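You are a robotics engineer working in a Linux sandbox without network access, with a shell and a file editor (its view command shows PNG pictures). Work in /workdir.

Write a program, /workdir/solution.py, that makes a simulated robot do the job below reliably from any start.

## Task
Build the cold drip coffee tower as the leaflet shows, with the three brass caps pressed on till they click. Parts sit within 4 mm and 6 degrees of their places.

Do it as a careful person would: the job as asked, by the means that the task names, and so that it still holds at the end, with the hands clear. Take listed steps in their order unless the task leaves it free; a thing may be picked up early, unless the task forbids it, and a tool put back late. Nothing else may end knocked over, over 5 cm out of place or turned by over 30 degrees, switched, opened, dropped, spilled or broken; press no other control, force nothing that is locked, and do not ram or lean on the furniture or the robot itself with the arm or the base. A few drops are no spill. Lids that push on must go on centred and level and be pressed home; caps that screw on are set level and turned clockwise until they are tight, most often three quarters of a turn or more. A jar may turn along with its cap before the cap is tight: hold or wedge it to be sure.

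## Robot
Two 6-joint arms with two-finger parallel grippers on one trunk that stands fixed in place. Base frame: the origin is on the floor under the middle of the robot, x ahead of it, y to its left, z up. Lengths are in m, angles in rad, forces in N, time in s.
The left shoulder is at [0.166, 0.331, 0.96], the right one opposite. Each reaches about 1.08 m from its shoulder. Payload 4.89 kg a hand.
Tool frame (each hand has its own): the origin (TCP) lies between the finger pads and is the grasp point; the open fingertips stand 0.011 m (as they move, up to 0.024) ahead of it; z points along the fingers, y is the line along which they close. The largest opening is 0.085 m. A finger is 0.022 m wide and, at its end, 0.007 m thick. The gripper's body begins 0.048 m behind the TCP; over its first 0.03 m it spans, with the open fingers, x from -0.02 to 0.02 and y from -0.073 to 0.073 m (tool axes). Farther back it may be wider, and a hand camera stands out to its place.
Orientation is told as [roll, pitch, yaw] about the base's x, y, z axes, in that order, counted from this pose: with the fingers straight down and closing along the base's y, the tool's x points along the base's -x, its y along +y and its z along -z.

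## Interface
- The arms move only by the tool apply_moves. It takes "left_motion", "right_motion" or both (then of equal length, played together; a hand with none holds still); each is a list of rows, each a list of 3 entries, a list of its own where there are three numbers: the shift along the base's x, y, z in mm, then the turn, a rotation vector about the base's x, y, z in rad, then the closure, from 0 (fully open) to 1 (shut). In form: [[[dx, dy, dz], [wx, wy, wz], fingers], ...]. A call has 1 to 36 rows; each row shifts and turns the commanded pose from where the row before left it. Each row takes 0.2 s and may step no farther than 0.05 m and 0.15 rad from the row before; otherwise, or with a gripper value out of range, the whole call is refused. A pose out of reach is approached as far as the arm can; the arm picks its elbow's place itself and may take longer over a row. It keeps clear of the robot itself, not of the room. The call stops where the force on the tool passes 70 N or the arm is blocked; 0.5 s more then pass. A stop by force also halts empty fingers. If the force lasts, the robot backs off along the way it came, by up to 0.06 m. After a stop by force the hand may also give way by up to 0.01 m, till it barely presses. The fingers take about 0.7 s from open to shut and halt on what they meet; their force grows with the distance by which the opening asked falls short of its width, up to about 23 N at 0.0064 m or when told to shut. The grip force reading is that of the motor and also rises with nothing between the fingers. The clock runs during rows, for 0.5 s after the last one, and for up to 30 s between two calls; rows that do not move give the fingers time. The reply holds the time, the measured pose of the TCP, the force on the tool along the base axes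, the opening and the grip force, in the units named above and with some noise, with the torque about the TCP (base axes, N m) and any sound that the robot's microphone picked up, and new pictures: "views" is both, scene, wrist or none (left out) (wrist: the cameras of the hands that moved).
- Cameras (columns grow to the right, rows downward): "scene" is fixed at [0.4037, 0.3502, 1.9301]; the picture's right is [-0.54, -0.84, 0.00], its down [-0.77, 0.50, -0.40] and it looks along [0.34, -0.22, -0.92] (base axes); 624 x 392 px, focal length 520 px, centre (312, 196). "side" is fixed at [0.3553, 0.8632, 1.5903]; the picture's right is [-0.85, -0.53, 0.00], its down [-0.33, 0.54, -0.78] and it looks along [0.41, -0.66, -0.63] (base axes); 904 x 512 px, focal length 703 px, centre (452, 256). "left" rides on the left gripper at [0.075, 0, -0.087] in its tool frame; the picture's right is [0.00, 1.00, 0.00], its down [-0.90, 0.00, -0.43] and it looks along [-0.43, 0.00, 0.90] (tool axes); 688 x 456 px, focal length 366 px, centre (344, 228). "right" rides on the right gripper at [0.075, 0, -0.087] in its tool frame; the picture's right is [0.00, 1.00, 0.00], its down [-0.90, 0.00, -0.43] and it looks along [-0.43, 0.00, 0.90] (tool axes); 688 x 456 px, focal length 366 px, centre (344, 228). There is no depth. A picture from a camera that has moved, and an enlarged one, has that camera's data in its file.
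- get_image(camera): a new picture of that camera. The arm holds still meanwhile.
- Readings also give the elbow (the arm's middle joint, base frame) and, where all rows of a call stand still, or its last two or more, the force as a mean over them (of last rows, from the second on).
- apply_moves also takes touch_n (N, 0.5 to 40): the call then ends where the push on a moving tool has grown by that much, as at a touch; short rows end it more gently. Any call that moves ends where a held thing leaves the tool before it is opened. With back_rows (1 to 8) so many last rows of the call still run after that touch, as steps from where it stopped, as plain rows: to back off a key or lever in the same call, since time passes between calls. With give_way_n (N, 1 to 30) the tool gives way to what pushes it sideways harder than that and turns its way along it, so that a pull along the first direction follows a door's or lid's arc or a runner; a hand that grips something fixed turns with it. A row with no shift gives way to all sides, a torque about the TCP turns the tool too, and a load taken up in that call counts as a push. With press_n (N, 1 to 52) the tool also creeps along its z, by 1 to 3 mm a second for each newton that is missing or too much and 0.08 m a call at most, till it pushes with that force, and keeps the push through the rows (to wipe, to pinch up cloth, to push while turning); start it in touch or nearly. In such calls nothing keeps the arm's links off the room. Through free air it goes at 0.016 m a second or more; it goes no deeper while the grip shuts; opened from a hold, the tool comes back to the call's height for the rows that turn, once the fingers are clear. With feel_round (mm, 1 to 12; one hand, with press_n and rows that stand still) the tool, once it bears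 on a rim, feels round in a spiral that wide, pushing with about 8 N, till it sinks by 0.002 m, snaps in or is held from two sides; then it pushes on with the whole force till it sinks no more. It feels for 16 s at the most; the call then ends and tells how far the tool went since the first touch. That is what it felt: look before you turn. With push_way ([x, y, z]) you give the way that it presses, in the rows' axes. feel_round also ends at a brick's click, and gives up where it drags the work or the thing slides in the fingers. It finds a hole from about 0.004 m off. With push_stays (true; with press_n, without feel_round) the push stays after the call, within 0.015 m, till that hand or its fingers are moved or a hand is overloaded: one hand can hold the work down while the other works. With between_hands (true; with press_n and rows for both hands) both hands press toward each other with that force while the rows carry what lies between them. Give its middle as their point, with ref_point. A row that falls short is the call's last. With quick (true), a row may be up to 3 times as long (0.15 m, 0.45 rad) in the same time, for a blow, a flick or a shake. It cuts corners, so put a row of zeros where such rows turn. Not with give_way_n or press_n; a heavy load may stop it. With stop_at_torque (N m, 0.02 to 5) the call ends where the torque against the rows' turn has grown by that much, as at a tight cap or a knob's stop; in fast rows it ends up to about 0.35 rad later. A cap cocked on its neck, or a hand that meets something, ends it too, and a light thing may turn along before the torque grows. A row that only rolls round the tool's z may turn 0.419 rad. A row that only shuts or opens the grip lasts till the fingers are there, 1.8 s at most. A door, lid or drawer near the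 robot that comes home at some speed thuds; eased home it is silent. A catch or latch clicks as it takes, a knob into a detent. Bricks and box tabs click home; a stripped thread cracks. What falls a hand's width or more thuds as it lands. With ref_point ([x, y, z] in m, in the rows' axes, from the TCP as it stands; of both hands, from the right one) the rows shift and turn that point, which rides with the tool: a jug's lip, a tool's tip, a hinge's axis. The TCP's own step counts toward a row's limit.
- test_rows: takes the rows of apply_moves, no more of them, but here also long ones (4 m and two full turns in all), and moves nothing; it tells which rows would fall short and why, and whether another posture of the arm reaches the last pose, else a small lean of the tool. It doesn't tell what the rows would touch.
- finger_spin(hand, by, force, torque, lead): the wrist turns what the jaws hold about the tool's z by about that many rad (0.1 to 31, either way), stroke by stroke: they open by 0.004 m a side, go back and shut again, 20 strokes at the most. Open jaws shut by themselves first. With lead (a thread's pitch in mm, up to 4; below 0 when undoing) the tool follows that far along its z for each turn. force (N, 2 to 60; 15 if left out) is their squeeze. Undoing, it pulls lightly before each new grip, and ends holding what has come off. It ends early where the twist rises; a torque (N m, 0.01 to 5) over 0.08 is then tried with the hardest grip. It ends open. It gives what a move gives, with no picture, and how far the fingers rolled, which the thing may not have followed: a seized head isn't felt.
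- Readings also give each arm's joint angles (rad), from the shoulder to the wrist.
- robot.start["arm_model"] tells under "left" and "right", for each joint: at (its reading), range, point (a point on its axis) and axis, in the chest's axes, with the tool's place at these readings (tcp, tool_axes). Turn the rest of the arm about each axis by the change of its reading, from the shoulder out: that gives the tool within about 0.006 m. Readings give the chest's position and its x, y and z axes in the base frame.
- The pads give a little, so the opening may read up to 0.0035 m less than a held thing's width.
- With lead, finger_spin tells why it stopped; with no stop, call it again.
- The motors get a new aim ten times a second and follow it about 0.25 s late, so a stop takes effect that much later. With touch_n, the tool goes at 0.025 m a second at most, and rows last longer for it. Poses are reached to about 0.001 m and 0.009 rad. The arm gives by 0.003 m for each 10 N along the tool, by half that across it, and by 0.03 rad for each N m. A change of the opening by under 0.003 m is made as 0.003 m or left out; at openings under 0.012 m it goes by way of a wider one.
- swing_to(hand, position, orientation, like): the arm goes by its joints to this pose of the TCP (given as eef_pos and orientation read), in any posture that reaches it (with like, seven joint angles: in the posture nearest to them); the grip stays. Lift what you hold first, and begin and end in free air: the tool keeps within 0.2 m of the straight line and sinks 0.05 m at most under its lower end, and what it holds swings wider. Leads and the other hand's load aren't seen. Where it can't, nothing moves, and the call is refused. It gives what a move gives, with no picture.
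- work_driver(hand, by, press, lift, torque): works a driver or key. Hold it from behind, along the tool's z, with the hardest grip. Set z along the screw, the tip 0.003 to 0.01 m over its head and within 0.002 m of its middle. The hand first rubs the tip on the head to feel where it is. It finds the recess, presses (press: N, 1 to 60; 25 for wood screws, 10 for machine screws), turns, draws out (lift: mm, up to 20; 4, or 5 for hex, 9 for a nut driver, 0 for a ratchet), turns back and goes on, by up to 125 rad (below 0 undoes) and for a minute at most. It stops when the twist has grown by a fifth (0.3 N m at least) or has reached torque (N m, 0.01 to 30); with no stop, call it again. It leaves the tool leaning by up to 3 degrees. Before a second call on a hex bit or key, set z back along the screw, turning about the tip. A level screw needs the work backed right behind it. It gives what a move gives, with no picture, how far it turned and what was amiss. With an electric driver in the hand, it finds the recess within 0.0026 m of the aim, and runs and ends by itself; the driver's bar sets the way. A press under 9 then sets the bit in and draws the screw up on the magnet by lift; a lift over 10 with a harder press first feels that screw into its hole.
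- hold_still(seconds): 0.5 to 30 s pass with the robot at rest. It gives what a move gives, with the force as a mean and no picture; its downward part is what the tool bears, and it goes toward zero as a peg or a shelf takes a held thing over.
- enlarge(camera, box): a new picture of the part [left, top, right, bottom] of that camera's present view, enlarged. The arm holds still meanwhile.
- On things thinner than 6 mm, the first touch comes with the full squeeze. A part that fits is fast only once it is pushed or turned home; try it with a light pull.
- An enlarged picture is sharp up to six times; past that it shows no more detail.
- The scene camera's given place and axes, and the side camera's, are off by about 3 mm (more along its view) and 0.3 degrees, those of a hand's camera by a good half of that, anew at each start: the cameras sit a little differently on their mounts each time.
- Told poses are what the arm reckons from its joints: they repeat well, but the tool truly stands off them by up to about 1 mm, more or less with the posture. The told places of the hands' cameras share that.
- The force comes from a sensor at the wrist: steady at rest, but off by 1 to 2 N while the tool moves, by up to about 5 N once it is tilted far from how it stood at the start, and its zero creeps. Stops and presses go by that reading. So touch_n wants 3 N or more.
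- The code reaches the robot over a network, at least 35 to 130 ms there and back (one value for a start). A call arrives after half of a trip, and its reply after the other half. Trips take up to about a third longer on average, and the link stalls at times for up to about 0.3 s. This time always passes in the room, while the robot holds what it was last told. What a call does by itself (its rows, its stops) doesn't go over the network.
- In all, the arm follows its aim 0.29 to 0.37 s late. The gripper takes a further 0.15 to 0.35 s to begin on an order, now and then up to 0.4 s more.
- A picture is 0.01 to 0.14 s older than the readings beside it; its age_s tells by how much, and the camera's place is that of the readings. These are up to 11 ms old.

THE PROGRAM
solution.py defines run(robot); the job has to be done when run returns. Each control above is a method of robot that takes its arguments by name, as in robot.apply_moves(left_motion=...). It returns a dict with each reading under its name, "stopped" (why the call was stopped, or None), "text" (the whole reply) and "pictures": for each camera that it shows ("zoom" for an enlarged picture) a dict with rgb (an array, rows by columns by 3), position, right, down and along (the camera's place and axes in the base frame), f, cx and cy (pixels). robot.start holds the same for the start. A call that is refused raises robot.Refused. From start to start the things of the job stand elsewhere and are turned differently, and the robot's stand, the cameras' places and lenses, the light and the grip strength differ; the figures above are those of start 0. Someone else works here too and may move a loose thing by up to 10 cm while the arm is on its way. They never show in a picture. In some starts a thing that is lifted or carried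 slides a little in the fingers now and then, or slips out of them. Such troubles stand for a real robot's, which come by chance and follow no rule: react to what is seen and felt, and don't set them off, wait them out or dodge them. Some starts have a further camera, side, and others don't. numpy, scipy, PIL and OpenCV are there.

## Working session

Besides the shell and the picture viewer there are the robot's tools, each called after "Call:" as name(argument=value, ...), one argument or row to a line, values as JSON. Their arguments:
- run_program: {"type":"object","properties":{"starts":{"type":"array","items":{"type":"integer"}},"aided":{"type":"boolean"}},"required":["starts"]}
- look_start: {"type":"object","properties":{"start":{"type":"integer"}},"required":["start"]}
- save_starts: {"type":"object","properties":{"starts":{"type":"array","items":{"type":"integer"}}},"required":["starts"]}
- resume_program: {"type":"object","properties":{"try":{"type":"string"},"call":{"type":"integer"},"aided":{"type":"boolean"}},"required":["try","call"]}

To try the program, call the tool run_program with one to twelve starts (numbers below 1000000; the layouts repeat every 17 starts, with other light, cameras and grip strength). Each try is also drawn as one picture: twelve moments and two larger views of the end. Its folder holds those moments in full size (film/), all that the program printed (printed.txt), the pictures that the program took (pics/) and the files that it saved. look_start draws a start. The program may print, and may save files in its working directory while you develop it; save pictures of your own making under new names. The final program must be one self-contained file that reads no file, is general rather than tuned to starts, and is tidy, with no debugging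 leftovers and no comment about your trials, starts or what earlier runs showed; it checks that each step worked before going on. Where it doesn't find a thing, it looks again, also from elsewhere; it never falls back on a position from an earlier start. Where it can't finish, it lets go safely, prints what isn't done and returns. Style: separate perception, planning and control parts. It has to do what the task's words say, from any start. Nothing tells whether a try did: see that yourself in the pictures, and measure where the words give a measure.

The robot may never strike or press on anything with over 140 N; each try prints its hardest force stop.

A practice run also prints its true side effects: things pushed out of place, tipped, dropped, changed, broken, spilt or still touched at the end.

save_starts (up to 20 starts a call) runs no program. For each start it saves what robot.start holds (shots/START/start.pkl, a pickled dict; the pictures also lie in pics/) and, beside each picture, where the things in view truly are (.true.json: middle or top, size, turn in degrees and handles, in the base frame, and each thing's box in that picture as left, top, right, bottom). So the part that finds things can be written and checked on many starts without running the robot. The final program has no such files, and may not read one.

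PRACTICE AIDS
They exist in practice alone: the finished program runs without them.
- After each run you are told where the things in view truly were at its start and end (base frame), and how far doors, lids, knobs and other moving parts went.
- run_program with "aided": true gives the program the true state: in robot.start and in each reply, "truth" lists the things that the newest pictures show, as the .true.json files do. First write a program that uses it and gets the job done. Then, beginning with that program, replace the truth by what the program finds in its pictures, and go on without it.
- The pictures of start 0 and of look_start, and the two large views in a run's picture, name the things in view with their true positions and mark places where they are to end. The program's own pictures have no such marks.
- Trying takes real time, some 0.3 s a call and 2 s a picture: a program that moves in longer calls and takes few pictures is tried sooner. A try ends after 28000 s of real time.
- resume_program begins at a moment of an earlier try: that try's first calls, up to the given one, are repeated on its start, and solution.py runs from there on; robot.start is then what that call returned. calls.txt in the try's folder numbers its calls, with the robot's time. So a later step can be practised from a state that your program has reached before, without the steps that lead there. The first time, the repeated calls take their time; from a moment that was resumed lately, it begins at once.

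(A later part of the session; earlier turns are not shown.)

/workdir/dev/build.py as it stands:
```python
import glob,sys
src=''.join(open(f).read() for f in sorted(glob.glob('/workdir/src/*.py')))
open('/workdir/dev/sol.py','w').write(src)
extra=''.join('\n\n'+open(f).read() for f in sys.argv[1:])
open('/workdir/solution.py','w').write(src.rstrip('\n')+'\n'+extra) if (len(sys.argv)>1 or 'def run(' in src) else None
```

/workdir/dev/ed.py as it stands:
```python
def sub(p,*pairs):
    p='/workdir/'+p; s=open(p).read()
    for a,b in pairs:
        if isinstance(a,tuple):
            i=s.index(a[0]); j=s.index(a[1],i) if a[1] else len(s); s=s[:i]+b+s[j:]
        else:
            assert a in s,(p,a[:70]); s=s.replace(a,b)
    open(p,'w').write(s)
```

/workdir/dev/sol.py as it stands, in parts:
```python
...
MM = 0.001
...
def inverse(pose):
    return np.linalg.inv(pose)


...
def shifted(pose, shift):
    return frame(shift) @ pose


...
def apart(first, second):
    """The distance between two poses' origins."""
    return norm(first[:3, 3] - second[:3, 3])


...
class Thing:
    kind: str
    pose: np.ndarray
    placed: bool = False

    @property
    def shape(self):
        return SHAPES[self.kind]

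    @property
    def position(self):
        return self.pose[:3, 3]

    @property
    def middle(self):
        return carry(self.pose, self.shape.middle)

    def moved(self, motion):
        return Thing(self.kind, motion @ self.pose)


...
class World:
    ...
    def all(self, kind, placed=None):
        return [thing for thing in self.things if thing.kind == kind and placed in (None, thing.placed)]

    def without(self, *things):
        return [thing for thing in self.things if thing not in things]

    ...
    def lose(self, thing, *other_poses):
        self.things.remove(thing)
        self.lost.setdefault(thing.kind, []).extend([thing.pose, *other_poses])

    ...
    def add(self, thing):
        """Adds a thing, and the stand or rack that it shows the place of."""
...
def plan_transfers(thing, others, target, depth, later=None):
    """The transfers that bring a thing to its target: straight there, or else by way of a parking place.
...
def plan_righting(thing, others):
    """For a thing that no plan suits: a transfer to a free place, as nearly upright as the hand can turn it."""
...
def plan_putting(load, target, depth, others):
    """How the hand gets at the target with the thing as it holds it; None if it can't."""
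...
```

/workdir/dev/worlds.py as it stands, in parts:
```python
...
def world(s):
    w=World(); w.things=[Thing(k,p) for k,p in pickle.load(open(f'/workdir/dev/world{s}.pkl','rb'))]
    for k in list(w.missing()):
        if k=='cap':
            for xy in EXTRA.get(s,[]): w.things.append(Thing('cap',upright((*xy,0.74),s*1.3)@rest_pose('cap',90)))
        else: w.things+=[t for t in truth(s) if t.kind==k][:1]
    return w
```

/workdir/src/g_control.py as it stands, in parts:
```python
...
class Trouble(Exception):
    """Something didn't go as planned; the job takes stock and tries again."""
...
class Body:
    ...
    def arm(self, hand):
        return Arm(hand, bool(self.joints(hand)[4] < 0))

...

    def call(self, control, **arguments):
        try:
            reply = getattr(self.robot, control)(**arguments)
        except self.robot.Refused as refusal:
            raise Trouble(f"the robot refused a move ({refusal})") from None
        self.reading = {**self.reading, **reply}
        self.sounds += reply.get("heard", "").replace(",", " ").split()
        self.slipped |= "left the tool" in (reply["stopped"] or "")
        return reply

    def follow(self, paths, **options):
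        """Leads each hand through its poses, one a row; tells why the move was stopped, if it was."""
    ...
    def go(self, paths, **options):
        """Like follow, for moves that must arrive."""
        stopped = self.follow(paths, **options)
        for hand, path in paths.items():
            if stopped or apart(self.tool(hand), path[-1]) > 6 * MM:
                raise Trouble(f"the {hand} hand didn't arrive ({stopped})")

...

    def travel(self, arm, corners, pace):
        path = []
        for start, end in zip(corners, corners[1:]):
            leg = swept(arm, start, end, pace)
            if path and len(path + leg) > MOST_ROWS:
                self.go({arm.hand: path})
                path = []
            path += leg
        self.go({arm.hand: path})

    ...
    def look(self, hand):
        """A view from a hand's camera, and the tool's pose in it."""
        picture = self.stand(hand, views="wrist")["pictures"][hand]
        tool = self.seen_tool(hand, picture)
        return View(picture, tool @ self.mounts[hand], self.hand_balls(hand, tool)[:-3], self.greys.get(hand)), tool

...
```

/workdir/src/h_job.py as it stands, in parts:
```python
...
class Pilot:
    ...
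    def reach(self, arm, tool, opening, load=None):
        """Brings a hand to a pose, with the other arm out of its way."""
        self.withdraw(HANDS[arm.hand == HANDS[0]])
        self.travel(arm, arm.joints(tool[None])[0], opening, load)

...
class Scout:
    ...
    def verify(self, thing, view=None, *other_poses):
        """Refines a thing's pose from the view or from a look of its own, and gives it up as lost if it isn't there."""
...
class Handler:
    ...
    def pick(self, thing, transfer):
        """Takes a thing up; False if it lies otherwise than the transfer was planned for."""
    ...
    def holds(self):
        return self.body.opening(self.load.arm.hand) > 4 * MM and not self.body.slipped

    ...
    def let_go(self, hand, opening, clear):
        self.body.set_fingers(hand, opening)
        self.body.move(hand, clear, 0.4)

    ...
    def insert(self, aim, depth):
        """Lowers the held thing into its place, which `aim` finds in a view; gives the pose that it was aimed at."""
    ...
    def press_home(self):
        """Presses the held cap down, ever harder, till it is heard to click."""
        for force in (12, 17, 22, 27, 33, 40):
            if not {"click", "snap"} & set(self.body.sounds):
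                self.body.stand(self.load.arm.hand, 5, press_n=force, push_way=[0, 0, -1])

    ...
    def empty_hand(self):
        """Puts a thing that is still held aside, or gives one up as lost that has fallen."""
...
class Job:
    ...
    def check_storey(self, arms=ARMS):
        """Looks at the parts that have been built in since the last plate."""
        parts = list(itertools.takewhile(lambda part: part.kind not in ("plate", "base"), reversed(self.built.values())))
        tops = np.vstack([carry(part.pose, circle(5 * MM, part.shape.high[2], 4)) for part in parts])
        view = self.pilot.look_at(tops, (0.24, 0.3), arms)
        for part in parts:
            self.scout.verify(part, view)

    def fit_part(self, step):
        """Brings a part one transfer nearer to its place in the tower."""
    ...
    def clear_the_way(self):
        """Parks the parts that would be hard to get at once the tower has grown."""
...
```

```bash
cd /workdir && cat src/h_job.py
```

```text
def pointing_down(x, y, z, tilt=0.0):
    return frame((x, y, z)) @ turn(-Y * tilt) @ frame(rotation=FINGERS_DOWN)


WAITING = {"left": pointing_down(0.45, 0.6, 1.1), "right": pointing_down(0.45, -0.6, 1.1)}
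OVERVIEWS = [{"left": pointing_down(0.7, 0.46, 1.08), "right": pointing_down(0.7, -0.42, 1.08)},
             {"left": pointing_down(0.72, 0.2, 1.08), "right": pointing_down(0.72, -0.16, 1.08)},
             {"left": pointing_down(0.85, 0.22, 1.08, 0.15), "right": pointing_down(0.87, -0.4, 1.06, 0.15)},
             {"left": pointing_down(0.6, 0.36, 1.02, 0.5), "right": pointing_down(0.62, -0.26, 1.0, 0.55)}]


class Pilot:
    """Leads the arms through free air, round all that is known."""

    def __init__(self, body, world):
        self.body, self.world = body, world

    def withdraw(self, hand):
        if apart(self.body.tool(hand), WAITING[hand]) > 20 * MM:
            self.travel(Arm(hand), Arm(hand).joints(WAITING[hand][None])[0], self.body.opening(hand))

    def reach(self, arm, tool, opening, load=None):
        """Brings a hand to a pose, with the other arm out of its way."""
        self.withdraw(HANDS[arm.hand == HANDS[0]])
        self.travel(arm, arm.joints(tool[None])[0], opening, load)

    def travel(self, arm, joints, opening, load=None):
        if load:
            skin = carry(inverse(load.hold), load.thing.shape.skin)
            router = Router(arm, self.world.without(load.thing), opening, skin)
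        else:
            router = Router(arm, self.world.things, opening)
            self.body.set_fingers(arm.hand, opening)
        corners = router.route(self.body.joints(arm.hand), joints)
        if corners is None:
            raise Trouble(f"no free way for the {arm.hand} hand")
        self.body.travel(arm, corners, 0.75 if load else 1.0)

    def look_at(self, points, distances, arms=ARMS):
        """A view of the points from wherever they show best; None if they can't be seen."""
        for arm, joints in plan_looks(self.world.things, points, distances, arms)[:1]:
            self.reach(arm, arm.poses(joints[None])[0], FULL_OPENING)
            return self.body.look(arm.hand)[0]
        return None


# ============================================================================
# The job
# ============================================================================

class Scout:
    """Keeps the world model true: finds the things, and checks that they are where they are thought to be."""

    def __init__(self, pilot):
        self.pilot, self.body, self.world = pilot, pilot.body, pilot.world

    def survey(self):
        """Calibrates the cameras and finds the whole kit."""
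        body, shots = self.body, {hand: [] for hand in HANDS}
        for poses in [WAITING] + OVERVIEWS:
            body.go({hand: straight(body.tool(hand), poses[hand]) for hand in HANDS})
            if poses is WAITING:
                overview = body.overlook()
            for hand in HANDS:
                shots[hand].append(body.look(hand))
        views = []
        for hand in HANDS:
            body.mounts[hand] = calibrate_mount([view for view, _ in shots[hand][:3]])
            own = [view.taken_from(tool @ body.mounts[hand], view.blockers) for view, tool in shots[hand][1:]]
            body.greys[hand] = table_grey(own, TABLE_HEIGHT)
            for view in own:
                view.grey = body.greys[hand]
            views += own
        overview.grey = body.greys["scene"] = table_grey([overview], TABLE_HEIGHT)
        self.search(views, [overview])

    def look_at_thing(self, thing):
        return self.pilot.look_at(all_points([thing]), np.array([0.15, 0.2, 0.28]) + thing.shape.radius)

    def search(self, views=(), far_views=()):
        """Looks into the views, then at doubtful sightings and at unseen places, till nothing is missing."""
        world, views, checked = self.world, list(views), []
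        places = grid(np.arange(0.62, 1.14, 0.02), np.arange(-0.6, 0.62, 0.02), [TABLE_HEIGHT + 12 * MM])
        hopes = 0.02 + np.max([np.exp(-(norm(places[:, :2] - pose[:2, 3]) / 0.13) ** 2)
                               for poses in world.lost.values() for pose in poses] + [0 * places[:, 0]], 0)
        for _ in range(20):
            finder = Finder(world, views, list(far_views))
            doubtful = [sighting.thing for kind in world.missing() if views for sighting in finder.find(kind)]
            if not world.missing():
                world.lost.clear()
                return
            unchecked = [thing for thing in doubtful if all(norm(thing.middle - done) > 15 * MM for done in checked)]
            if unchecked:
                checked.append(unchecked[0].middle)
                view = self.look_at_thing(unchecked[0])
            else:
                hopes[distance_to(world.things, places, 10 * MM) < 8 * MM] = 0
                for view in views:
                    hopes[view.sees(places, world.things) & (norm(places - view.eye) < 0.55)] *= 0.01
                close = norm(places[:, None] - places) < 0.07
                aimed = close[np.argmax(close @ hopes)] & (hopes > 0.1 * hopes.max())
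                hopes[aimed] *= 0.4
                view = self.pilot.look_at(places[aimed], (0.26, 0.32))
            views += [view] * bool(view)
        raise Trouble(f"not found: {', '.join(world.missing())}")

    def verify(self, thing, view=None, *other_poses):
        """Refines a thing's pose from the view or from a look of its own, and gives it up as lost if it isn't there."""
        for look in (lambda: view, lambda: self.look_at_thing(thing)):
            view = look()
            if view:
                fit = EdgeFitter([thing], [view], self.world.without(thing)).fit(resting(thing, 1.0))
                if fit.support > 0.3 and fit.seen > 12:
                    thing.pose = fit.motion @ thing.pose
                    return
        if view and fit.seen > 12:
            self.world.lose(thing, *other_poses)
            raise Trouble(f"the {thing.kind} isn't in its place")


class Handler:
    """Picks things up and puts them down."""

    # Where a part that doesn't go in is tried next (mm): along the camera's view, which tells least, and across it.
    PROBES = [(0, 0), (0, 0), (3, 0), (-3, 0), (0, 3), (0, -3), (6, 0), (-6, 0), (4, 4), (-4, -4), (4, -4), (-4, 4)]

    def __init__(self, scout):
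        self.scout, self.pilot, self.body, self.world = scout, scout.pilot, scout.body, scout.world
        self.load = None

    # --- Picking up

    def pick(self, thing, transfer):
        """Takes a thing up; False if it lies otherwise than the transfer was planned for."""
        access, hand, others, planned = transfer.pick, transfer.arm.hand, self.world.without(thing), thing.pose
        self.pilot.reach(transfer.arm, shifted(access.tool, access.empty_way), access.opening)
        sighting = confirm(thing, [self.body.look(hand)[0]], others)
        if sighting.merit < 0.2:
            self.world.lose(thing)
            raise Trouble(f"the {thing.kind} isn't where it was")
        moved, thing.pose = norm(sighting.thing.middle - thing.middle), sighting.thing.pose
        if moved > 5 * MM or norm(turn_between(planned, thing.pose)) > 8 * DEG:
            return False
        tool = thing.pose @ inverse(planned) @ access.tool
        self.body.move(hand, shifted(tool, 0.8 * access.empty_way))
        try:
            self.body.feel_along(hand, tool, 7)
            self.grasp(thing, transfer, inverse(tool) @ thing.pose, sighting.support)
        except Trouble:
            self.let_go(hand, access.opening, shifted(tool, access.empty_way))
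            self.world.lose(thing)
            raise
        lifted = shifted(thing.pose, access.loaded_way)
        self.body.move(hand, lifted @ self.load.hold, 0.35)
        self.inspect_load()
        if lifted[2, 3] - thing.position[2] > 3 * MM:
            self.body.move(hand, shifted(self.body.tool(hand), Z * (lifted[2, 3] - thing.position[2])), 0.35)
        return True

    def grasp(self, thing, transfer, meant, support):
        """Shuts the fingers on a thing that is meant to have this pose in the tool's frame."""
        hand = transfer.arm.hand
        view, tool = self.body.look(hand)
        fit = EdgeFitter([thing], [view], self.world.without(thing)).fit(resting(thing, 1.2))
        if fit.support < 0.45 * support:
            raise Trouble(f"the {thing.kind} isn't between the fingers")
        self.body.set_fingers(hand, 0)
        if abs(self.body.opening(hand) - transfer.grip.width + 1 * MM) > 4 * MM:
            raise Trouble(f"the fingers didn't shut on the {thing.kind} as they should")
        # The pads square the thing up; only its offsets within their plane remain.
        seen, contact = inverse(tool) @ fit.motion @ thing.pose, Z * 10 * MM
        twist = np.r_[carry(seen @ inverse(meant), contact) - contact, turn_between(meant, seen)] * [1, 0, 1, 0, 1, 0]
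        hold = inverse(twisted(meant, twist, contact))
        thing.pose = tool @ inverse(hold)
        self.load = Load(thing, transfer.arm, transfer.grip, hold, fit.support)

    def holds(self):
        return self.body.opening(self.load.arm.hand) > 4 * MM and not self.body.slipped

    def inspect_load(self):
        """Measures how the thing sits in the hand; gives the view and the tool's pose in the thing's frame."""
        load, thing = self.load, self.load.thing
        view, tool = self.body.look(load.arm.hand)
        if not self.holds():
            raise Trouble(f"the {thing.kind} slipped out of the hand")
        thing.pose = tool @ inverse(load.hold)
        fit, slid = fit_in_hand(thing, tool, view, self.world.without(thing), load.support)
        thing.pose = fit.motion @ thing.pose
        hold = inverse(thing.pose) @ tool
        if slid:
            if apart(hold, load.hold) > 2 * MM or norm(turn_between(hold, load.hold)) > 2 * DEG:
                load.grip = Grip(hold, load.grip.width)
            load.hold, load.support = hold, fit.support
        return view, hold

    # --- Putting down

    def let_go(self, hand, opening, clear):
        self.body.set_fingers(hand, opening)
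        self.body.move(hand, clear, 0.4)

    def aligned(self, target, hold):
        """The tool's pose, turned no more than needed, that brings the held thing to the target."""
        if self.load.thing.kind != "plate":
            off = inverse(target) @ self.body.tool(self.load.arm.hand) @ inverse(hold)
            target = target @ turn(Z * np.arctan2(off[1, 0] - off[0, 1], off[0, 0] + off[1, 1]))
        return target @ hold

    def lower(self, tool, depth, force=5):
        """Lowers the hand to the tool's pose till it touches; tells how far above that pose it stopped."""
        hand = self.load.arm.hand
        heights = [self.body.tool(hand)[2, 3] - tool[2, 3]]
        while heights[-1] > -7 * MM:
            delicate = heights[-1] < 7 * MM or heights[-1] > depth - 6 * MM
            heights.append(heights[-1] - (1.3 if delicate else 4) * MM)
        self.body.follow({hand: [shifted(tool, Z * height) for height in heights]}, touch_n=force)
        if not self.holds():
            raise Trouble(f"the {self.load.thing.kind} slipped out of the hand")
        return self.body.tool(hand)[2, 3] - tool[2, 3]

    def insert(self, aim, depth):
        """Lowers the held thing into its place, which `aim` finds in a view; gives the pose that it was aimed at."""
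        hand = self.load.arm.hand
        for along, across in np.array(self.PROBES) * MM:
            for _ in range(3):
                view, hold = self.inspect_load()
                target = aim(view)
                tool = self.aligned(target, hold)
                tool = shifted(tool, along * unit(np.cross(tool[:3, 1], Z)) + across * tool[:3, 1])
                way = shifted(tool, Z * (depth + 6 * MM))
                far = norm((way - self.body.tool(hand))[:2, 3]) > 7 * MM or norm(turn_between(way, self.body.tool(hand))) > 5 * DEG
                self.body.move(hand, shifted(way, Z * 6 * MM * far), 0.3)
                if not far:
                    break
            height = self.lower(tool, depth)
            if 2.5 * MM < height < depth - 6 * MM:
                height = self.lower(tool, depth, 10)
            if height < max(4 * MM, depth - 8 * MM):
                return tool @ inverse(hold)
            self.body.move(hand, shifted(self.body.tool(hand), Z * (depth + 10 * MM - height)), 0.3)
        raise Trouble(f"the {self.load.thing.kind} doesn't go in")

    def press_home(self):
        """Presses the held cap down, ever harder, till it is heard to click."""
        for force in (12, 17, 22, 27, 33, 40):
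            if not {"click", "snap"} & set(self.body.sounds):
                self.body.stand(self.load.arm.hand, 5, press_n=force, push_way=[0, 0, -1])

    def release(self, opening, way):
        """Opens the hand and draws it back; gives the pose in which the thing was let go."""
        load, self.load = self.load, None
        tool = self.body.tool(load.arm.hand)
        load.thing.pose = tool @ inverse(load.hold)
        self.let_go(load.arm.hand, opening, shifted(tool, way))
        return load.thing.pose

    def put(self, target, depth, aim=None, press=False):
        """Takes the held thing to the target, lets it go there and checks that it stays."""
        load, thing, hand = self.load, self.load.thing, self.load.arm.hand
        access = plan_putting(load, target, depth, self.world.without(thing))
        if not access:
            raise Trouble(f"the {thing.kind} can't be put there as it is held")
        self.pilot.reach(load.arm, shifted(access.tool, access.loaded_way), load.grip.width, load)
        self.body.sounds.clear()
        try:
            target = self.insert(aim or (lambda view: target), depth)
        except Trouble:
            if not self.holds():
                self.world.lose(thing, self.release(access.opening, access.empty_way), target)
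            raise
        if press:
            self.press_home()
        released = self.release(access.opening, access.empty_way)
        thing.pose = target
        self.scout.verify(thing, self.body.look(hand)[0], released)

    def empty_hand(self):
        """Puts a thing that is still held aside, or gives one up as lost that has fallen."""
        load, thing, hand = self.load, self.load.thing, self.load.arm.hand
        others = self.world.without(thing)
        self.body.stand(hand, 4)
        if self.holds():
            tipped = (table_places(thing.kind, lean, others) for lean in (0, 90, 55))
            for pose, depth in itertools.chain(parking_places(thing.kind, others), *tipped):
                if plan_putting(load, pose, depth, others):
                    return self.put(pose, depth)
            self.set_down_anyhow()
        way = 0.04 * (Z - self.body.tool(hand)[:3, 2])
        self.release(min(load.grip.width + 10 * MM, FULL_OPENING), way)
        self.world.lose(thing)

    def set_down_anyhow(self):
        """Lowers the held thing onto a free place till it or the hand touches."""
        load, hand = self.load, self.load.arm.hand
        for spot in free_spots(load.thing.kind, self.world.without(load.thing), 5):
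            tool = frame(spot + 0.17 * Z, self.body.tool(hand)[:3, :3])
            if not np.isnan(load.arm.joints(np.array([tool, shifted(tool, -0.16 * Z)]))).any():
                self.pilot.reach(load.arm, tool, load.grip.width, load)
                self.body.follow({hand: straight(tool, shifted(tool, -0.16 * Z), 0.12)}, touch_n=5)
                return


class Job:
    """Follows the leaflet, and takes stock after whatever goes wrong."""

    MOST_TROUBLES = 8

    def __init__(self, robot):
        self.body, self.world = Body(robot), World()
        self.pilot = Pilot(self.body, self.world)
        self.scout = Scout(self.pilot)
        self.handler = Handler(self.scout)
        self.built, self.steps = {}, []

    def aim(self, step, view):
        """The step's target as a view of the hand shows it."""
        whole, bearers = fit_bearers(step, self.built, view, self.world.things)
        if whole.seen > 40 and whole.support < 0.15:
            raise Trouble("the tower isn't where it was")
        return step.target(bearers)

    def check_storey(self, arms=ARMS):
        """Looks at the parts that have been built in since the last plate."""
        parts = list(itertools.takewhile(lambda part: part.kind not in ("plate", "base"), reversed(self.built.values())))
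        tops = np.vstack([carry(part.pose, circle(5 * MM, part.shape.high[2], 4)) for part in parts])
        view = self.pilot.look_at(tops, (0.24, 0.3), arms)
        for part in parts:
            self.scout.verify(part, view)

    def fit_part(self, step):
        """Brings a part one transfer nearer to its place in the tower."""
        thing = min(self.world.all(step.kind, placed=False), key=lambda each: each.middle[0])
        others = self.world.without(thing)
        plan = plan_transfers(thing, others, step.target(self.built), step.depth * MM)
        transfer = plan[0] if plan else plan_righting(thing, others)
        if not transfer:
            raise Trouble(f"no way to get at the {step.kind}")
        if len(plan) == 1 and step.kind == "plate":
            self.check_storey([transfer.arm])
        if not self.handler.pick(thing, transfer):
            return
        if len(plan) == 1:
            self.handler.put(step.target(self.built), step.depth * MM, partial(self.aim, step), step.kind == "cap")
            thing.placed, self.built[step.name] = True, thing
        else:
            self.handler.put(transfer.target, transfer.depth)

    def clear_the_way(self):
        """Parks the parts that would be hard to get at once the tower has grown."""
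        built, loose = dict(self.built), [thing for thing in self.world.things if not thing.placed]
        for step in self.steps_left():
            target = step.target(built)
            thing = min((each for each in loose if each.kind == step.kind), key=lambda each: each.middle[0])
            loose.remove(thing)
            later = loose + list(built.values())
            if norm((thing.middle - built["base"].middle)[:2]) < 0.3 and step.kind != "plate":
                cost = pick_cost(thing, later)
                if cost > GOOD_TRANSFER - 1 and pick_cost(thing, self.world.without(thing)) < cost - 1:
                    for _ in range(3):
                        plan = plan_transfers(thing, self.world.without(thing), target, step.depth * MM, later)
                        if plan and self.handler.pick(thing, plan[0]):
                            self.handler.put(plan[0].target, plan[0].depth)
                            break
            built[step.name] = Thing(step.kind, target)

    def steps_left(self):
        return [step for step in self.steps if step.name not in self.built]

    def take_stock(self):
        """Empties the hand, finds what is lost, and strikes what has left the tower off the list."""
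        if self.handler.load:
            self.handler.empty_hand()
        if self.world.missing():
            self.scout.search(far_views=[self.body.overlook()])
        base = self.world.all("base")[0]
        motion, base.placed = base.pose @ inverse(self.built["base"].pose), True
        self.built = {name: part for name, part in self.built.items() if part in self.world.things}
        if "base" not in self.built:
            for part in self.built.values():
                part.pose = motion @ part.pose
            self.built = {"base": base, **self.built}

    def build(self):
        self.scout.survey()
        self.built["base"] = self.world.all("base")[0]
        self.steps, attempts = leaflet_steps(self.built["base"]), Counter()
        while self.steps_left():
            step = self.steps_left()[0]
            attempts[step.name] += 1
            if attempts[step.name] > self.MOST_TROUBLES:
                raise Trouble(f"the {step.kind} couldn't be built in")
            try:
                self.take_stock()
                step = self.steps_left()[0]
                if step is self.steps[2]:
                    self.clear_the_way()
                self.fit_part(step)
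            except Trouble as trouble:
                print(f"Setback: {trouble}")
        self.check_storey()

    def finish(self):
        """Puts down what is still held, and takes the hands clear."""
        for action in [self.handler.empty_hand] * bool(self.handler.load) + [partial(self.pilot.withdraw, hand) for hand in HANDS]:
            try:
                action()
            except Trouble as trouble:
                print(f"Setback: {trouble}")


def run(robot):
    job = Job(robot)
    try:
        job.build()
    except Trouble as trouble:
        print(f"Giving up: {trouble}.  Not done: {', '.join(step.name for step in job.steps_left()) or 'the check'}.")
    job.finish()
```

```bash
cd /workdir && cat solution.py; ls runs | tail -12; cat runs/017*/printed.txt | head -40; grep -n -A30 "STEP cap" runs/016_start2/log.txt | head -80
```

```text
def run(robot):
    def p(r,t): print(t,r['right_eef_pos'],r['right_force'],r['right_grip_width'],r['stopped'],r.get('heard'))
    p(robot.start,'start'); print(robot.start['text'][-400:])
    c=1.0
    p(robot.apply_moves(right_motion=[[[0,0,0],[0,0,0],1.0]]*2),'still')
    p(robot.apply_moves(right_motion=[[[0,0,0],[0,0,0],0.5]]),'open')
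    p(robot.apply_moves(right_motion=[[[0,0,0],[0,0,0],0.5]]*2),'still')
    p(robot.apply_moves(right_motion=[[[0,0,10],[0,0,0],0.5]]*4),'up40')
014_start3
014_start4
014_start9
015_start10
015_start3
015_start4
015_start9
016_start0
016_start1
016_start2
016_start5
017_start2
start [0.8585, 0.0806, 1.0524] [0.4, -0.2, 15.6] 0.0221 None snap
[0.42, -0.25, 14.49]
right_torque: [-0.13, -0.3, 0.11]
right_grip_width: 0.0221
right_grasp_force: 34.4
right_joint angles: [0.571, 0.977, 0.0, 0.771, 2.489, 2.211, 0.583]
right_elbow: [0.353, -0.2239, 1.1979]
right joints allow a turn about the tool's z of: [2.443, -3.491]
chest position: [-0.0005, -0.0001, 0.9598]
chest axes: [[1.0, 0.0, 0.0004], [0.0, 1.0, 0.0], [-0.0004, 0.0, 1.0]]
heard: snap
still [0.8585, 0.0806, 1.0524] [0.3, -0.4, 15.4] 0.0221 None None
open [0.8585, 0.0806, 1.0525] [-0.3, -0.5, -0.6] 0.0425 None None
still [0.8585, 0.0806, 1.0525] [-0.6, -0.5, -0.6] 0.0425 None None
up40 [0.8591, 0.0808, 1.083] [-0.7, -0.3, -0.8] 0.0425 None None
182:STEP cap 0 #235 t=548 real=734 cpu=29
183-  plan cap [659.9 -45.7 751. ] r52/h28/5.0
184-      pre c0.97 right31 cap 1 d [-0.1  0.9  0. ] w2.2 sup 0.70 n 0 lean 90.0 
185-      grasp right32 cap 1 d [-0.3  0.2  0. ] w0.2 sup 0.79 n 64 lean 90.0 
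186-    shut #243 22.1 34.8
187-      SLID right33 cap 1 d [ 0.3 -0.2 -2.2] w0.1 sup 0.74 n 41 lean 90.0 
188-      hand right34 cap 1 d [ 0.4  0.1 -0. ] w0.1 sup 0.63 n 40 lean 0.2 
189-      fit_bearers right34 plate 4 d [ 1.  -1.6  0. ] w0.0 sup 0.52 n 127 lean 0.0 err [ 1.  -1.3  0. ] tilt 0
190-      fit_bearers right34 short post 1 d [ 0.3 -0.3  0. ] w0.0 sup 0.62 n 43 lean 0.0 err [ 1.7 -0.4 -0. ] tilt 0
191-    #249 t=591 {'touch_n': 5} | stopped in row 19 (right hand): touch {} F [0.0, -0.5, 0.7] z 1053.8
192-    lowered to 2.1 lateral [0.2 0.1]
193-    #250 t=593 {'press_n': 12, 'push_way': [0, 0, -1]} |  {} F [0.0, -0.3, 10.8] z 1053.4
194-    #251 t=595 {'press_n': 17, 'push_way': [0, 0, -1]} |  {'heard': 'snap'} F [0.4, -0.2, 15.6] z 1052.4
195-  !! #253 the right hand didn't arrive (None)
196:STEP cap 0 #253 t=600 real=828 cpu=34
197-  plan cap [665.3  10.4 751. ] FAIL
198-      pre c0.72 right35 cap 1 d [ 0.5 -0.7 -0. ] w0.3 sup 0.75 n 0 lean 90.0 
199-      grasp right36 cap 1 d [0.1 0.8 0. ] w0.5 sup 0.65 n 74 lean 90.0 
200-    shut #259 22.1 35.0
201-      hand right37 cap 1 d [-0.  -0.  -0.1] w0.0 sup 0.64 n 62 lean 90.0 
202-      hand right38 cap 1 d [-0.1 -0.  -0.3] w0.1 sup 0.67 n 62 lean 54.9 
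203-    #266 t=644 {'touch_n': 5} | stopped in row 9 (right hand): touch {} F [-0.6, -1.1, 3.8] z 770.0
204-    lowered to 0.1 lateral [ 0.3 -0.3]
205-      verify right39 cap 1 d [0.4 0.3 0. ] w0.7 sup 0.05 n 74 lean 55.0 
206-  look [ 659.2 -180.9  757.2] 14 ('left50', array([ 552.9, -181.2,  891.8])) {}
207-      verify left50 cap 1 d [-0.2 -0.   0. ] w0.2 sup 0.09 n 51 lean 55.0 
208-  !! #272 the cap isn't in its place
209-  look [ 680. -180.  752.] 37 ('right40', array([ 724.7, -254.9,  991.4])) {'cap': 1}
210-      sight cap [ 654.1 -189.   757. ] lean 55 yaw -45 sup 0.61 col 0.97 
211-      sight cap [ 654.3 -189.2  757.4] lean 55 yaw -45 sup 0.61 col 0.97 
212-      sight cap [ 650.1 -185.6  751. ] lean 90 yaw 136 sup 0.53 col 0.83 
213-      sight cap [ 649.6 -185.1  751.7] lean 112 yaw 139 sup 0.39 col 0.90 
214-      sight cap [ 645.5 -187.1  752.9] lean 143 yaw 177 sup 0.52 col 0.63 
215-      sight cap [ 652.5 -188.   754. ] lean 0 yaw 0 sup 0.57 col 0.97 
216-      sight cap [ 658.6 -195.   753.9] lean 172 yaw -22 sup 0.37 col 0.57 
217:STEP cap 0 #277 t=677 real=921 cpu=48
218-  plan cap [ 654.1 -189.   757. ] FAIL
219-      pre c0.90 right41 cap 1 d [-2.5  2.   0. ] w179.3 sup 0.69 n 0 lean 55.0 
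220:STEP cap 0 #280 t=697 real=950 cpu=61
221-  plan cap [ 651.6 -187.1  757. ] FAIL
222-      pre c0.90 right42 cap 1 d [-1.1  2.6  0. ] w0.1 sup 0.57 n 0 lean 55.0 
223-      grasp right43 cap 1 d [ 0.2 -0.4  0. ] w0.3 sup 0.43 n 59 lean 55.0 
224-    shut #286 21.6 34.7
225-      SLID right44 cap 1 d [ 0.  -0.1 -2.2] w0.1 sup 0.42 n 38 lean 54.9 
226-      hand right45 cap 1 d [ 0.  -0.  -0.1] w0.0 sup 0.32 n 38 lean 0.2 
227-    #292 t=738 {'touch_n': 5} | stopped in row 6 (right hand): touch {} F [-0.5, -0.2, 0.6] z 779.7
228-    lowered to 5.2 lateral [-0.2  0.5]
229-      hand right46 cap 1 d [-0.1 -0.  -0.1] w0.0 sup 0.37 n 38 lean 0.5 
230-    #296 t=744 {'touch_n': 5} | stopped in row 6 (right hand): touch {} F [-0.1, 0.1, 0.5] z 779.8
231-    lowered to 5.2 lateral [ 0.3 -0.1]
232-      hand right47 cap 1 d [-0.1 -0.  -0.1] w0.1 sup 0.36 n 38 lean 0.3 
233-    #300 t=749 {'touch_n': 5} | stopped in row 6 (right hand): touch {} F [-0.2, -0.1, 0.8] z 779.6
234-    lowered to 5.0 lateral [0.2 0. ]
235-      hand right48 cap 1 d [-0.2 -0.  -0.1] w0.1 sup 0.35 n 38 lean 0.3 
236-    #304 t=755 {'touch_n': 5} | stopped in row 6 (right hand): touch {} F [-0.4, 0.0, 0.2] z 779.8
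237-    lowered to 5.2 lateral [0.5 0.6]
238-      hand right49 cap 1 d [-0.1 -0.  -0.1] w0.1 sup 0.42 n 38 lean 0.1 
239-    #308 t=760 {'touch_n': 5} | stopped in row 6 (right hand): touch {} F [-0.1, 0.5, 0.5] z 779.7
240-    lowered to 5.1 lateral [ 0.6 -0. ]
241-      hand right50 cap 1 d [-0.1 -0.  -0.1] w0.1 sup 0.34 n 38 lean 0.1 
242-    #312 t=765 {'touch_n': 5} | stopped in row 6 (right hand): touch {} F [-0.8, 0.6, 0.5] z 779.7
243-    lowered to 5.1 lateral [0.4 0.1]
244-      hand right51 cap 1 d [-0.2  0.  -0.1] w0.1 sup 0.39 n 38 lean 0.1 
245-    #316 t=771 {'touch_n': 5} | stopped in row 6 (right hand): touch {} F [-0.2, 0.5, 0.6] z 779.7
246-    lowered to 5.1 lateral [-0.   0.5]
247-      hand right52 cap 1 d [-0.1 -0.  -0.1] w0.0 sup 0.33 n 38 lean 0.4 
248-      SLID right53 cap 1 d [-5.2 -1.1  0.9] w13.5 sup 0.41 n 40 lean 13.6 
249-      hand right54 cap 1 d [0.  0.1 0. ] w0.0 sup 0.44 n 40 lean 0.2 
250-    #324 t=783 {'touch_n': 5} | stopped in row 7 (right hand): touch {} F [-0.4, 0.2, 0.9] z 775.6
--
253:STEP cap 0 #327 t=788 real=1077 cpu=74
254-  plan cap [ 653.3 -181.5  754. ] FAIL
255-      pre c0.90 right56 cap 1 d [-1.6 -0.3  0. ] w0.0 sup 0.70 n 0 lean 0.0 
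256-      grasp right57 cap 1 d [-0.6  0.3  0. ] w0.0 sup 0.68 n 50 lean 0.0 
257-    shut #333 22.1 35.2
258-      hand right58 cap 1 d [ 0.2 -0.1  0. ] w0.1 sup 0.63 n 32 lean 0.2 
259-      hand right59 cap 1 d [ 0.3 -0.1  0. ] w0.1 sup 0.59 n 32 lean 0.2 
260-    #339 t=822 {'touch_n': 5} | stopped in row 10 (right hand): touch {} F [-0.2, -1.1, 0.9] z 773.5
261-    lowered to -0.1 lateral [0.2 0.3]
262-      verify right60 cap 1 d [0.5 0.2 0. ] w0.0 sup 0.80 n 46 lean 0.0 
```

```bash
cd /workdir && cat dev/data.py dev/worlds.py dev/viz.py dev/mont.py; cat /tmp/t23.py; cat /tmp/t13.py
```

```text
import pickle,json,glob
from sol import *
NAMES={'tower base':'base','tower plate':'plate','long post':'long post','short post':'short post','carafe':'carafe','drip funnel':'funnel','coffee chamber':'chamber','filter sieve':'sieve','drip spreader':'spreader','water globe':'globe','globe stopper':'stopper'}
def truth(s):
    out={}
    for f in glob.glob(f'/workdir/shots/{s%17}/pics/*.true.json')+glob.glob(f'/workdir/shots/{s%17+17}/pics/*.true.json'):
        for t in json.load(open(f))['things']:
            if t['name'] in NAMES:
                c=t['centre']; out[(t['name'],tuple(c))]=Thing(NAMES[t['name']],upright((c[0],c[1],t['foot_top_z'][0]),(t['yaw']+0)*DEG))
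    return list(out.values())
def told_camera(p): return frame(p['position'],np.c_[p['right'],p['down'],p['along']])
def tool_of(read,hand,pic):
    R=Rotation.from_matrix(told_camera(pic)[:3,:3]@CAMERA_MOUNT[:3,:3].T).as_matrix()
    return frame(read[hand+'_eef_pos'],R)
def survey(s,calib=True):
    run='007' if s<9 else '010'
    log=pickle.load(open(f'/workdir/runs/{run}_start{s}/log.pkl','rb'))
    views={'left':[],'right':[],'scene':[],'zoom':[],'side':[]}
    mount={h:calibrate_mount([View(e['pic'],CAMERA_MOUNT) for e in log if e['cam']==h][:3]) if calib else CAMERA_MOUNT for h in HANDS}
    for e in log:
        h=e['cam']
        if h in HANDS:
            T=tool_of(e['read'],h,e['pic'])
            v=View(e['pic'],T@mount[h],placed_balls(T[None],hand_balls(0.0852))[0][:-10]); v.tool=T
        else: v=View(e['pic'],told_camera(e['pic']))
        views[h].append(v)
    views['left']=views['left'][1:]; views['right']=views['right'][1:]
    for k in('left','right','scene'):
        g=table_grey(views[k][1:],0.74)
        for v in views[k]: v.grey=g
    return views,mount
from rect import load,save,rect,side
def closeup(f,hand='right',s=0):
    p=load(f); st=pickle.load(open(f'/workdir/shots/{s}/start.pkl','rb')); q=st['pictures'][hand]
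    m=calibrate_mount([View(q,CAMERA_MOUNT)]); T=tool_of(st,hand,q)
    fix=inverse(told_camera(q))@T@m
    v=View(p,told_camera(p)@fix); v.pic=dict(p,position=v.eye,right=v.camera[:3,0],down=v.camera[:3,1],along=v.camera[:3,2]); return v
def lying(xy,yaw,r=0.011,h=0.014,z=0.74):
    return upright((xy[0],xy[1],z+r),yaw)@turn(Y*np.pi/2)@frame((0,0,-h))
def on_plane(v,px,z):
    d=v.camera[:3,:3]@np.r_[(np.array(px)-v.centre)/v.focal,1]; return v.eye+d*(z-v.eye[2])/d[2]
from data import *
EXTRA={4:[(0.778,-0.148)],6:[(1.011,-0.088)],8:[(0.817,-0.166)],12:[(0.856,-0.245)],16:[(0.811,-0.056),(0.875,-0.056)]}
def world(s):
    w=World(); w.things=[Thing(k,p) for k,p in pickle.load(open(f'/workdir/dev/world{s}.pkl','rb'))]
    for k in list(w.missing()):
        if k=='cap':
            for xy in EXTRA.get(s,[]): w.things.append(Thing('cap',upright((*xy,0.74),s*1.3)@rest_pose('cap',90)))
        else: w.things+=[t for t in truth(s) if t.kind==k][:1]
    return w
from sol import *
from rect import save
def draw(view,kind,pose,others=(),pad=25,size=420,im=None):
    """crop round a thing with its model edges"""
    e=EdgeFitter([Thing(kind,pose)],[view],others).edges(np.eye(4))
    if not e: return np.zeros((size,size,3),np.uint8)
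    px=view.project(e[0][1])[0]
    c=(px.max(0)+px.min(0))/2; h=(px.max(0)-px.min(0)).max()/2*1.15+3; s=size/2/h
    A=np.array([[s,0,size/2-s*(c[0]-0.5)-0.5],[0,s,size/2-s*(c[1]-0.5)-0.5]])
    out=cv2.warpAffine(view.rgb,A,(size,size),flags=cv2.INTER_CUBIC); out=(255*(out/255.)**0.75).astype(np.uint8)
    for p in (px-c)*s+size/2-0.5: cv2.circle(out,(int(p[0]*8),int(p[1]*8)),8,(0,255,255),-1,cv2.LINE_AA,3)
    return out
import sys,glob
from PIL import Image, ImageDraw
def mont(files,out,cols=3,scale=1.0,gain=1.0):
    ims=[Image.open(f).convert('RGB') for f in files]
    w=int(max(i.size[0] for i in ims)*scale); h=int(max(i.size[1] for i in ims)*scale)
    W=Image.new('RGB',(w*min(cols,len(ims)),h*((len(ims)+cols-1)//cols)))
    for k,(i,f) in enumerate(zip(ims,files)):
        i=i.resize((int(i.size[0]*scale),int(i.size[1]*scale)),Image.LANCZOS)
        if gain!=1: i=i.point(lambda v:min(255,int(255*(v/255)**(1/gain))))
        ImageDraw.Draw(i).text((3,3),f.split('/')[-1],fill=(255,255,0))
        W.paste(i,((k%cols)*w,(k//cols)*h))
    W.save(out)
if __name__=='__main__':
    out,cols,scale=sys.argv[1],int(sys.argv[2]),float(sys.argv[3])
    mont(sys.argv[4:],out,cols,scale,1.3)
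import sys,time; sys.path.insert(0,'/workdir/dev')
from worlds import *
def tilt(g): 
    z=g.hold[:3,2]; x=g.hold[:3,0]; return 'E' if abs(g.hold[2,1])>.9 else round(np.degrees(np.arctan2(-x[2],-z[2])))
def desc(p): return '+'.join(f'{x.arm.hand[0]}{"F"*x.arm.flipped}{tilt(x.grip)}/{x.cost:.1f}' for x in p) or 'FAIL'
for s in map(int,sys.argv[1:]):
    w=world(s); w0=[Thing(t.kind,t.pose) for t in w.things]; built={'base':w.all('base')[0]}; line=[]; t0=time.time()
    for st in leaflet_steps(built['base']):
        T=st.target(built); c=sorted(w.all(st.kind,False),key=lambda t:t.position[0])
        if not c: line.append(st.kind+' NONE'); continue
        th=c[0]; p=plan_transfers(th,w.without(th),T,st.depth*MM); d=desc(p)
        if not p or p[0].cost>6:
            i=w.things.index(th); d+=f'{th.middle[:2].round(2)}'+'>'+desc(plan_transfers(w0[i],w0[:i]+w0[i+1:],T,st.depth*MM,w.without(th)))
        if 'FAIL' in d or len(p)>1 or p[0].cost>5.5: line.append(st.name[:3]+':'+d)
        th.pose=T; th.placed=True; built[st.name]=th
    print(s,built['base'].position[:2].round(2),round(yaw_of(built['base'].pose)/DEG),'%.0fs'%(time.time()-t0),' '.join(line),flush=True)
import sys,time,io,contextlib; sys.path.insert(0,'/workdir/dev')
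from data import *
np.set_printoptions(precision=3,suppress=True,linewidth=170)
for s in map(int,sys.argv[1:]):
    V,m=survey(s); T=truth(s); w=World(); F=Finder(w,V['left'][1:]+V['right'][1:],V['scene'][1:]); t0=time.time(); D=[]
    buf=io.StringIO()
    with contextlib.redirect_stdout(buf):
        for kind in KIT: D+=F.find(kind)
    low=[l for l in buf.getvalue().splitlines() if float(l.split()[-2])*float(l.split()[-1])**.5<0.5]
    err=[(t.kind,round(min([norm(t.position-o.position)/MM for o in w.all(t.kind)]+[999]),1)) for t in T]
    print(s,'%.0fs'%(time.time()-t0),w.missing(),[e for e in err if e[1]>2.5],[(d.thing.kind,d.thing.position,round(d.support,2),round(d.colour,2)) for d in D],low)
    pickle.dump([(t.kind,t.pose) for t in w.things],open(f'/workdir/dev/world{s}.pkl','wb'))
```

```bash
cd /workdir && cat > /tmp/test_press.py <<'E'
def run(robot):
    def p(r,t): print(t,r['right_eef_pos'],r['right_force'],r['right_grip_width'],(r['stopped'] or '')[:140],r.get('heard'))
    p(robot.start,'start')
    for f in (8,14,22):
        p(robot.apply_moves(right_motion=[[[0,0,-0.8],[0,0,0],1.0]]*int((5+0.4*f)/0.8),touch_n=f),'push %d'%f)
    p(robot.apply_moves(right_motion=[[[0,0,0],[0,0,0],1.0]]*2),'still')
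    p(robot.apply_moves(right_motion=[[[0,0,0],[0,0,0],0.5]]),'open')
    p(robot.apply_moves(right_motion=[[[0,0,10],[0,0,0],0.5]]*4),'up40')
E
cp /tmp/test_press.py solution.py; sed -n 245,252p runs/016_start2/calls.txt | cut -c1-200
```

```text
245 574.3 s apply_moves
246 583.8 s apply_moves
247 584.8 s apply_moves
248 586.6 s apply_moves
249 591.0 s apply_moves
250 592.8 s apply_moves
251 594.6 s apply_moves
252 596.9 s apply_moves
```

Call:
resume_program(
  try="016_start2",
  call=249,
)

```text
start 2: the program ran to its end; ended at 606 s after 6 calls; force stops 0; side effects: none; picture: runs/018_start2/film.png
truly, at the start (base frame, m): tower base middle [0.812, 0.005, 0.757], turned -175.0 degrees; long post middle [0.775, 0.44, 0.831], turned -90.0 degrees; short post middle [0.775, 0.38, 0.816], turned -90.0 degrees; long post middle [0.835, 0.44, 0.831], turned -90.0 degrees; short post middle [0.835, 0.38, 0.816], turned -90.0 degrees; long post middle [0.895, 0.44, 0.831], turned -90.0 degrees; short post middle [0.895, 0.38, 0.816], turned -90.0 degrees; tower plate middle [0.75, 0.22, 0.771], turned -90.0 degrees; tower plate middle [0.96, 0.22, 0.771], turned 90.0 degrees; carafe middle [0.716, -0.236, 0.781], turned -109.0 degrees; drip funnel middle [0.95, -0.4, 0.808], turned -90.0 degrees; coffee chamber middle [0.849, -0.23, 0.78], turned -97.0 degrees; filter sieve middle [0.818, -0.488, 0.771], turned 169.0 degrees; drip spreader middle [0.85, -0.399, 0.752], turned 71.0 degrees; water globe middle [0.95, -0.215, 0.833], turned -90.0 degrees; globe stopper middle [0.695, -0.479, 0.749], turned 76.0 degrees
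truly, at the end (base frame, m): tower base middle [0.812, 0.005, 0.757], turned -175.0 degrees; long post middle [0.876, 0.076, 0.841], turned -105.0 degrees; short post middle [0.875, 0.076, 0.973], turned -120.0 degrees; long post middle [0.818, -0.068, 0.841], turned -60.0 degrees; short post middle [0.817, -0.068, 0.973], turned -115.0 degrees; long post middle [0.736, 0.064, 0.841], turned -80.0 degrees; short post middle [0.736, 0.064, 0.973], turned -110.0 degrees; tower plate middle [0.811, 0.004, 0.901], turned -175.0 degrees; tower plate middle [0.812, 0.005, 1.018], turned -175.0 degrees; carafe middle [0.811, 0.004, 0.801], turned -89.0 degrees; drip funnel middle [0.811, 0.003, 0.836], turned -40.0 degrees; coffee chamber middle [0.811, 0.004, 0.902], turned -77.0 degrees; filter sieve middle [0.812, 0.003, 0.923], turned -156.0 degrees; drip spreader middle [0.812, 0.002, 0.959], turned 106.0 degrees; water globe middle [0.95, -0.215, 0.833], turned -90.0 degrees; globe stopper middle [0.695, -0.479, 0.749], turned 76.0 degrees
start [0.8594, 0.0808, 1.0539] [0.0, -0.5, 0.7] 0.0221 stopped in row 19 (right hand): the force on the tool changed by as much as was asked; the commanded pose now lies on the row's line, as far None
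push 8 [0.8586, 0.0804, 1.0538] [-0.3, -0.3, 1.3] 0.0221 stopped in row 9 (right hand): the force on the tool changed by as much as was asked; the commanded pose now lies on the row's line, as far  None
push 14 [0.8592, 0.0808, 1.0525] [-0.5, -0.2, -1.4] 0.0221 stopped in row 13 (right hand): the force on the tool changed by as much as was asked; the commanded pose now lies on the row's line, as far snap
push 22 [0.8581, 0.0805, 1.0522] [0.8, -0.2, 19.4] 0.0221  None
still [0.8581, 0.0805, 1.0522] [0.6, -0.5, 19.5] 0.0221  None
open [0.858, 0.0806, 1.0523] [-0.9, -0.2, -0.9] 0.0425  None
up40 [0.859, 0.0811, 1.0789] [-0.8, 0.0, -1.1] 0.0425  None
```

```bash
cd /workdir
cat > /tmp/p1.py <<'E'
import sys; sys.path.insert(0,'/workdir/dev')
from ed import sub
sub('src/g_control.py',
('''    def travel(self, arm, corners, pace):''','''    def press_down(self, hand, force):
        """Presses straight down with this force, and eases off again."""
        path = [shifted(self.tool(hand), -Z * depth) for depth in np.linspace(0, 5 + 0.8 * force, 30)[1:] * MM]
        if not self.follow({hand: path}, touch_n=force):
            self.follow({hand: [shifted(self.tool(hand), (self.tool(hand) - path[-1])[:3, 3])]})

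    def travel(self, arm, corners, pace):'''))
sub('src/h_job.py',
(('''    def press_home(self):''','''    def empty_hand(self):'''),'''    def press_home(self):
        """Presses the held cap down, ever harder, till it is heard to click; tells whether it was."""
        for force in (18, 26, 34, 40):
            if not self.body.clicked:
                self.body.press_down(self.load.arm.hand, force)
        return self.body.clicked

    def release(self, opening, way):
        """Opens the hand and draws it back; gives the pose in which the thing was let go."""
        load, self.load = self.load, None
        tool = self.body.tool(load.arm.hand)
        load.thing.pose = tool @ inverse(load.hold)
        self.let_go(load.arm.hand, opening, shifted(tool, way))
        return load.thing.pose

    def seat(self, target, depth, aim=None):
        """Takes the held thing into its place; gives the hand's access and the thing's pose there."""
        load, thing = self.load, self.load.thing
        access = plan_putting(load, target, depth, self.world.without(thing))
        if not access:
            raise Trouble(f"the {thing.kind} can't be put there as it is held")
        self.pilot.reach(load.arm, shifted(access.tool, access.loaded_way), load.grip.width, load)
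        self.body.sounds.clear()
        try:
            return access, self.insert(aim or (lambda view: target), depth)
        except Trouble:
            if not self.holds():
                self.world.lose(thing, self.release(access.opening, access.empty_way), target)
            raise

    def leave(self, access, pose):
        """Lets the seated thing go, and checks that it stays."""
        thing, hand = self.load.thing, self.load.arm.hand
        released = self.release(access.opening, access.empty_way)
        thing.pose = pose
        self.scout.verify(thing, self.body.look(hand)[0], released)

    def put(self, target, depth):
        self.leave(*self.seat(target, depth))

'''),
('''        self.built, self.steps = {}, []
''','''        self.built, self.steps, self.clicked = {}, [], set()
'''),
(('''    def fit_part(self, step):''','''    def clear_the_way(self):'''),'''    def fit_part(self, step):
        """Brings a part one transfer nearer to its place in the tower."""
        target, depth = step.target(self.built), step.depth * MM
        thing = min(self.world.all(step.kind, placed=False),
                    key=lambda each: (apart(each.pose, target) > 40 * MM, each.middle[0]))
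        if step in self.clicked and apart(thing.pose, target) < 10 * MM:
            thing.placed, self.built[step.name] = True, thing
            return
        plan = plan_transfers(thing, self.world.without(thing), target, depth)
        transfer = plan[0] if plan else plan_righting(thing, self.world.without(thing))
        if not transfer:
            raise Trouble(f"no way to get at the {step.kind}")
        if len(plan) == 1 and step.kind == "plate":
            self.check_storey([transfer.arm])
        if not self.handler.pick(thing, transfer):
            return
        if len(plan) != 1:
            self.handler.put(transfer.target, transfer.depth)
            return
        access, pose = self.handler.seat(target, depth, partial(self.aim, step))
        if step.kind == "cap" and self.handler.press_home():
            self.clicked.add(step)
        thing.placed, self.built[step.name] = True, thing
        self.handler.leave(access, pose)

'''))
sub('src/g_control.py',
('''    def call(self, control''','''    @property
    def clicked(self):
        return bool({"click", "snap"} & set(self.sounds))

    def call(self, control'''))
E
python /tmp/p1.py && python dev/build.py dev/dbg.py && grep -n -A14 "STEP cap" runs/016_start1/log.txt | head -60
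```

```text
183:STEP cap 2 #244 t=568 real=788 cpu=42
184-  plan cap [ 657.5 -232.4  751. ] r68/h22/5.5
185-      pre c0.97 right35 cap 1 d [-0.9  3.4  0. ] w91.6 sup 0.45 n 0 lean 90.0 
186:STEP cap 2 #248 t=580 real=800 cpu=42
187-  plan cap [ 656.6 -229.   751. ] r68/h22/5.4
188-      pre c0.97 right36 cap 1 d [ 0.7 -3.5  0. ] w90.4 sup 0.69 n 0 lean 90.0 
189:STEP cap 2 #250 t=585 real=806 cpu=43
190-  plan cap [ 657.4 -232.5  751. ] r68/h22/5.5
191-      pre c0.97 right37 cap 1 d [-1.8  2.9  0. ] w93.1 sup 0.45 n 0 lean 90.0 
192:STEP cap 2 #252 t=590 real=811 cpu=43
193-  plan cap [ 655.5 -229.6  751. ] l68/h22/5.4
194-      pre c0.97 left48 cap 1 d [ 1.4 -2.3  0. ] w93.4 sup 0.64 n 0 lean 90.0 
195:STEP cap 2 #256 t=604 real=822 cpu=44
196-  plan cap [ 656.9 -231.8  751. ] r68/h22/5.5
197-      pre c0.97 right38 cap 1 d [ 0.6 -0.7  0. ] w0.4 sup 0.59 n 0 lean 90.0 
198-      grasp right39 cap 1 d [ 0.1 -0.1  0. ] w0.0 sup 0.74 n 84 lean 90.0 
199-    shut #263 22.1 35.6
200-      hand right40 cap 1 d [ 0.1  0.  -0.3] w0.1 sup 0.57 n 70 lean 90.0 
201-      hand right41 cap 1 d [-0.   0.1 -0. ] w0.1 sup 0.61 n 72 lean 0.6 
202-      fit_bearers right41 plate 4 d [ 1.  -1.2  0. ] w0.0 sup 0.84 n 115 lean 0.0 err [ 1.  -1.3  0. ] tilt 0
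203-      fit_bearers right41 short post 1 d [ 0.2 -0.1  0. ] w0.0 sup 0.64 n 33 lean 0.0 err [ 1.1 -0.7  0. ] tilt 0
204-    #269 t=642 {'touch_n': 5} | stopped in row 19 (right hand): touch {} F [0.2, -1.3, -1.7] z 1048.6
205-    lowered to 1.7 lateral [-0.2 -0.4]
206-    #270 t=644 {'press_n': 12, 'push_way': [0, 0, -1]} |  {'heard': 'snap'} F [1.1, -0.6, 10.8] z 1047.2
207-  !! #272 the right hand didn't arrive (None)
208:STEP cap 2 #272 t=648 real=883 cpu=45
209-  plan cap [668.3 -89.6 751. ] FAIL
210-      pre c0.97 right42 cap 1 d [ 0.1 -0.4  0. ] w0.3 sup 0.66 n 0 lean 90.0 
211-      grasp right43 cap 1 d [ 0.  -0.1  0. ] w0.5 sup 0.74 n 84 lean 90.0 
212-    shut #278 22.1 35.5
213-      hand right44 cap 1 d [ 0.2  0.1 -0.1] w0.1 sup 0.66 n 70 lean 90.0 
214-      hand right45 cap 1 d [-0.   0.   0.2] w0.1 sup 0.72 n 71 lean 29.7 
215-    #284 t=689 {'touch_n': 5} | stopped in row 10 (right hand): touch {} F [3.3, -5.0, -0.2] z 770.7
216-    lowered to -0.1 lateral [ 0.9 -0.3]
217-      verify right46 cap 1 d [0.6 1.1 0. ] w0.8 sup 0.28 n 64 lean 30.0 
218-  look [659.9  -1.2 757.5] 14 ('right47', array([630.3, -50.9, 918.8])) {}
219-      verify right47 cap 1 d [ 0.2 -1.2  0. ] w0.6 sup 0.18 n 47 lean 30.0 
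220-  !! #290 the cap isn't in its place
221-  look [680.   0. 752.] 37 ('right48', array([635.7, -76.6, 997.3])) {'cap': 1}
222-      sight cap [669.3  -1.9 757.6] lean 30 yaw -137 sup 1.00 col 0.97 
--
229:STEP cap 2 #293 t=706 real=968 cpu=57
230-  plan cap [669.3  -1.9 757.6] FAIL
231-      pre c0.90 left49 cap 1 d [4.8 4.  0. ] w177.1 sup 0.76 n 0 lean 30.0 
232:STEP cap 2 #296 t=730 real=999 cpu=68
233-  plan cap [674.2   2.2 757.6] FAIL
234-      pre c0.90 right49 cap 1 d [-5.1 -2.   0. ] w133.5 sup 0.95 n 0 lean 30.0 
235-  !! #300 the cap couldn't be built in
236-END #301 t=760 real=1035 cpu=80
```

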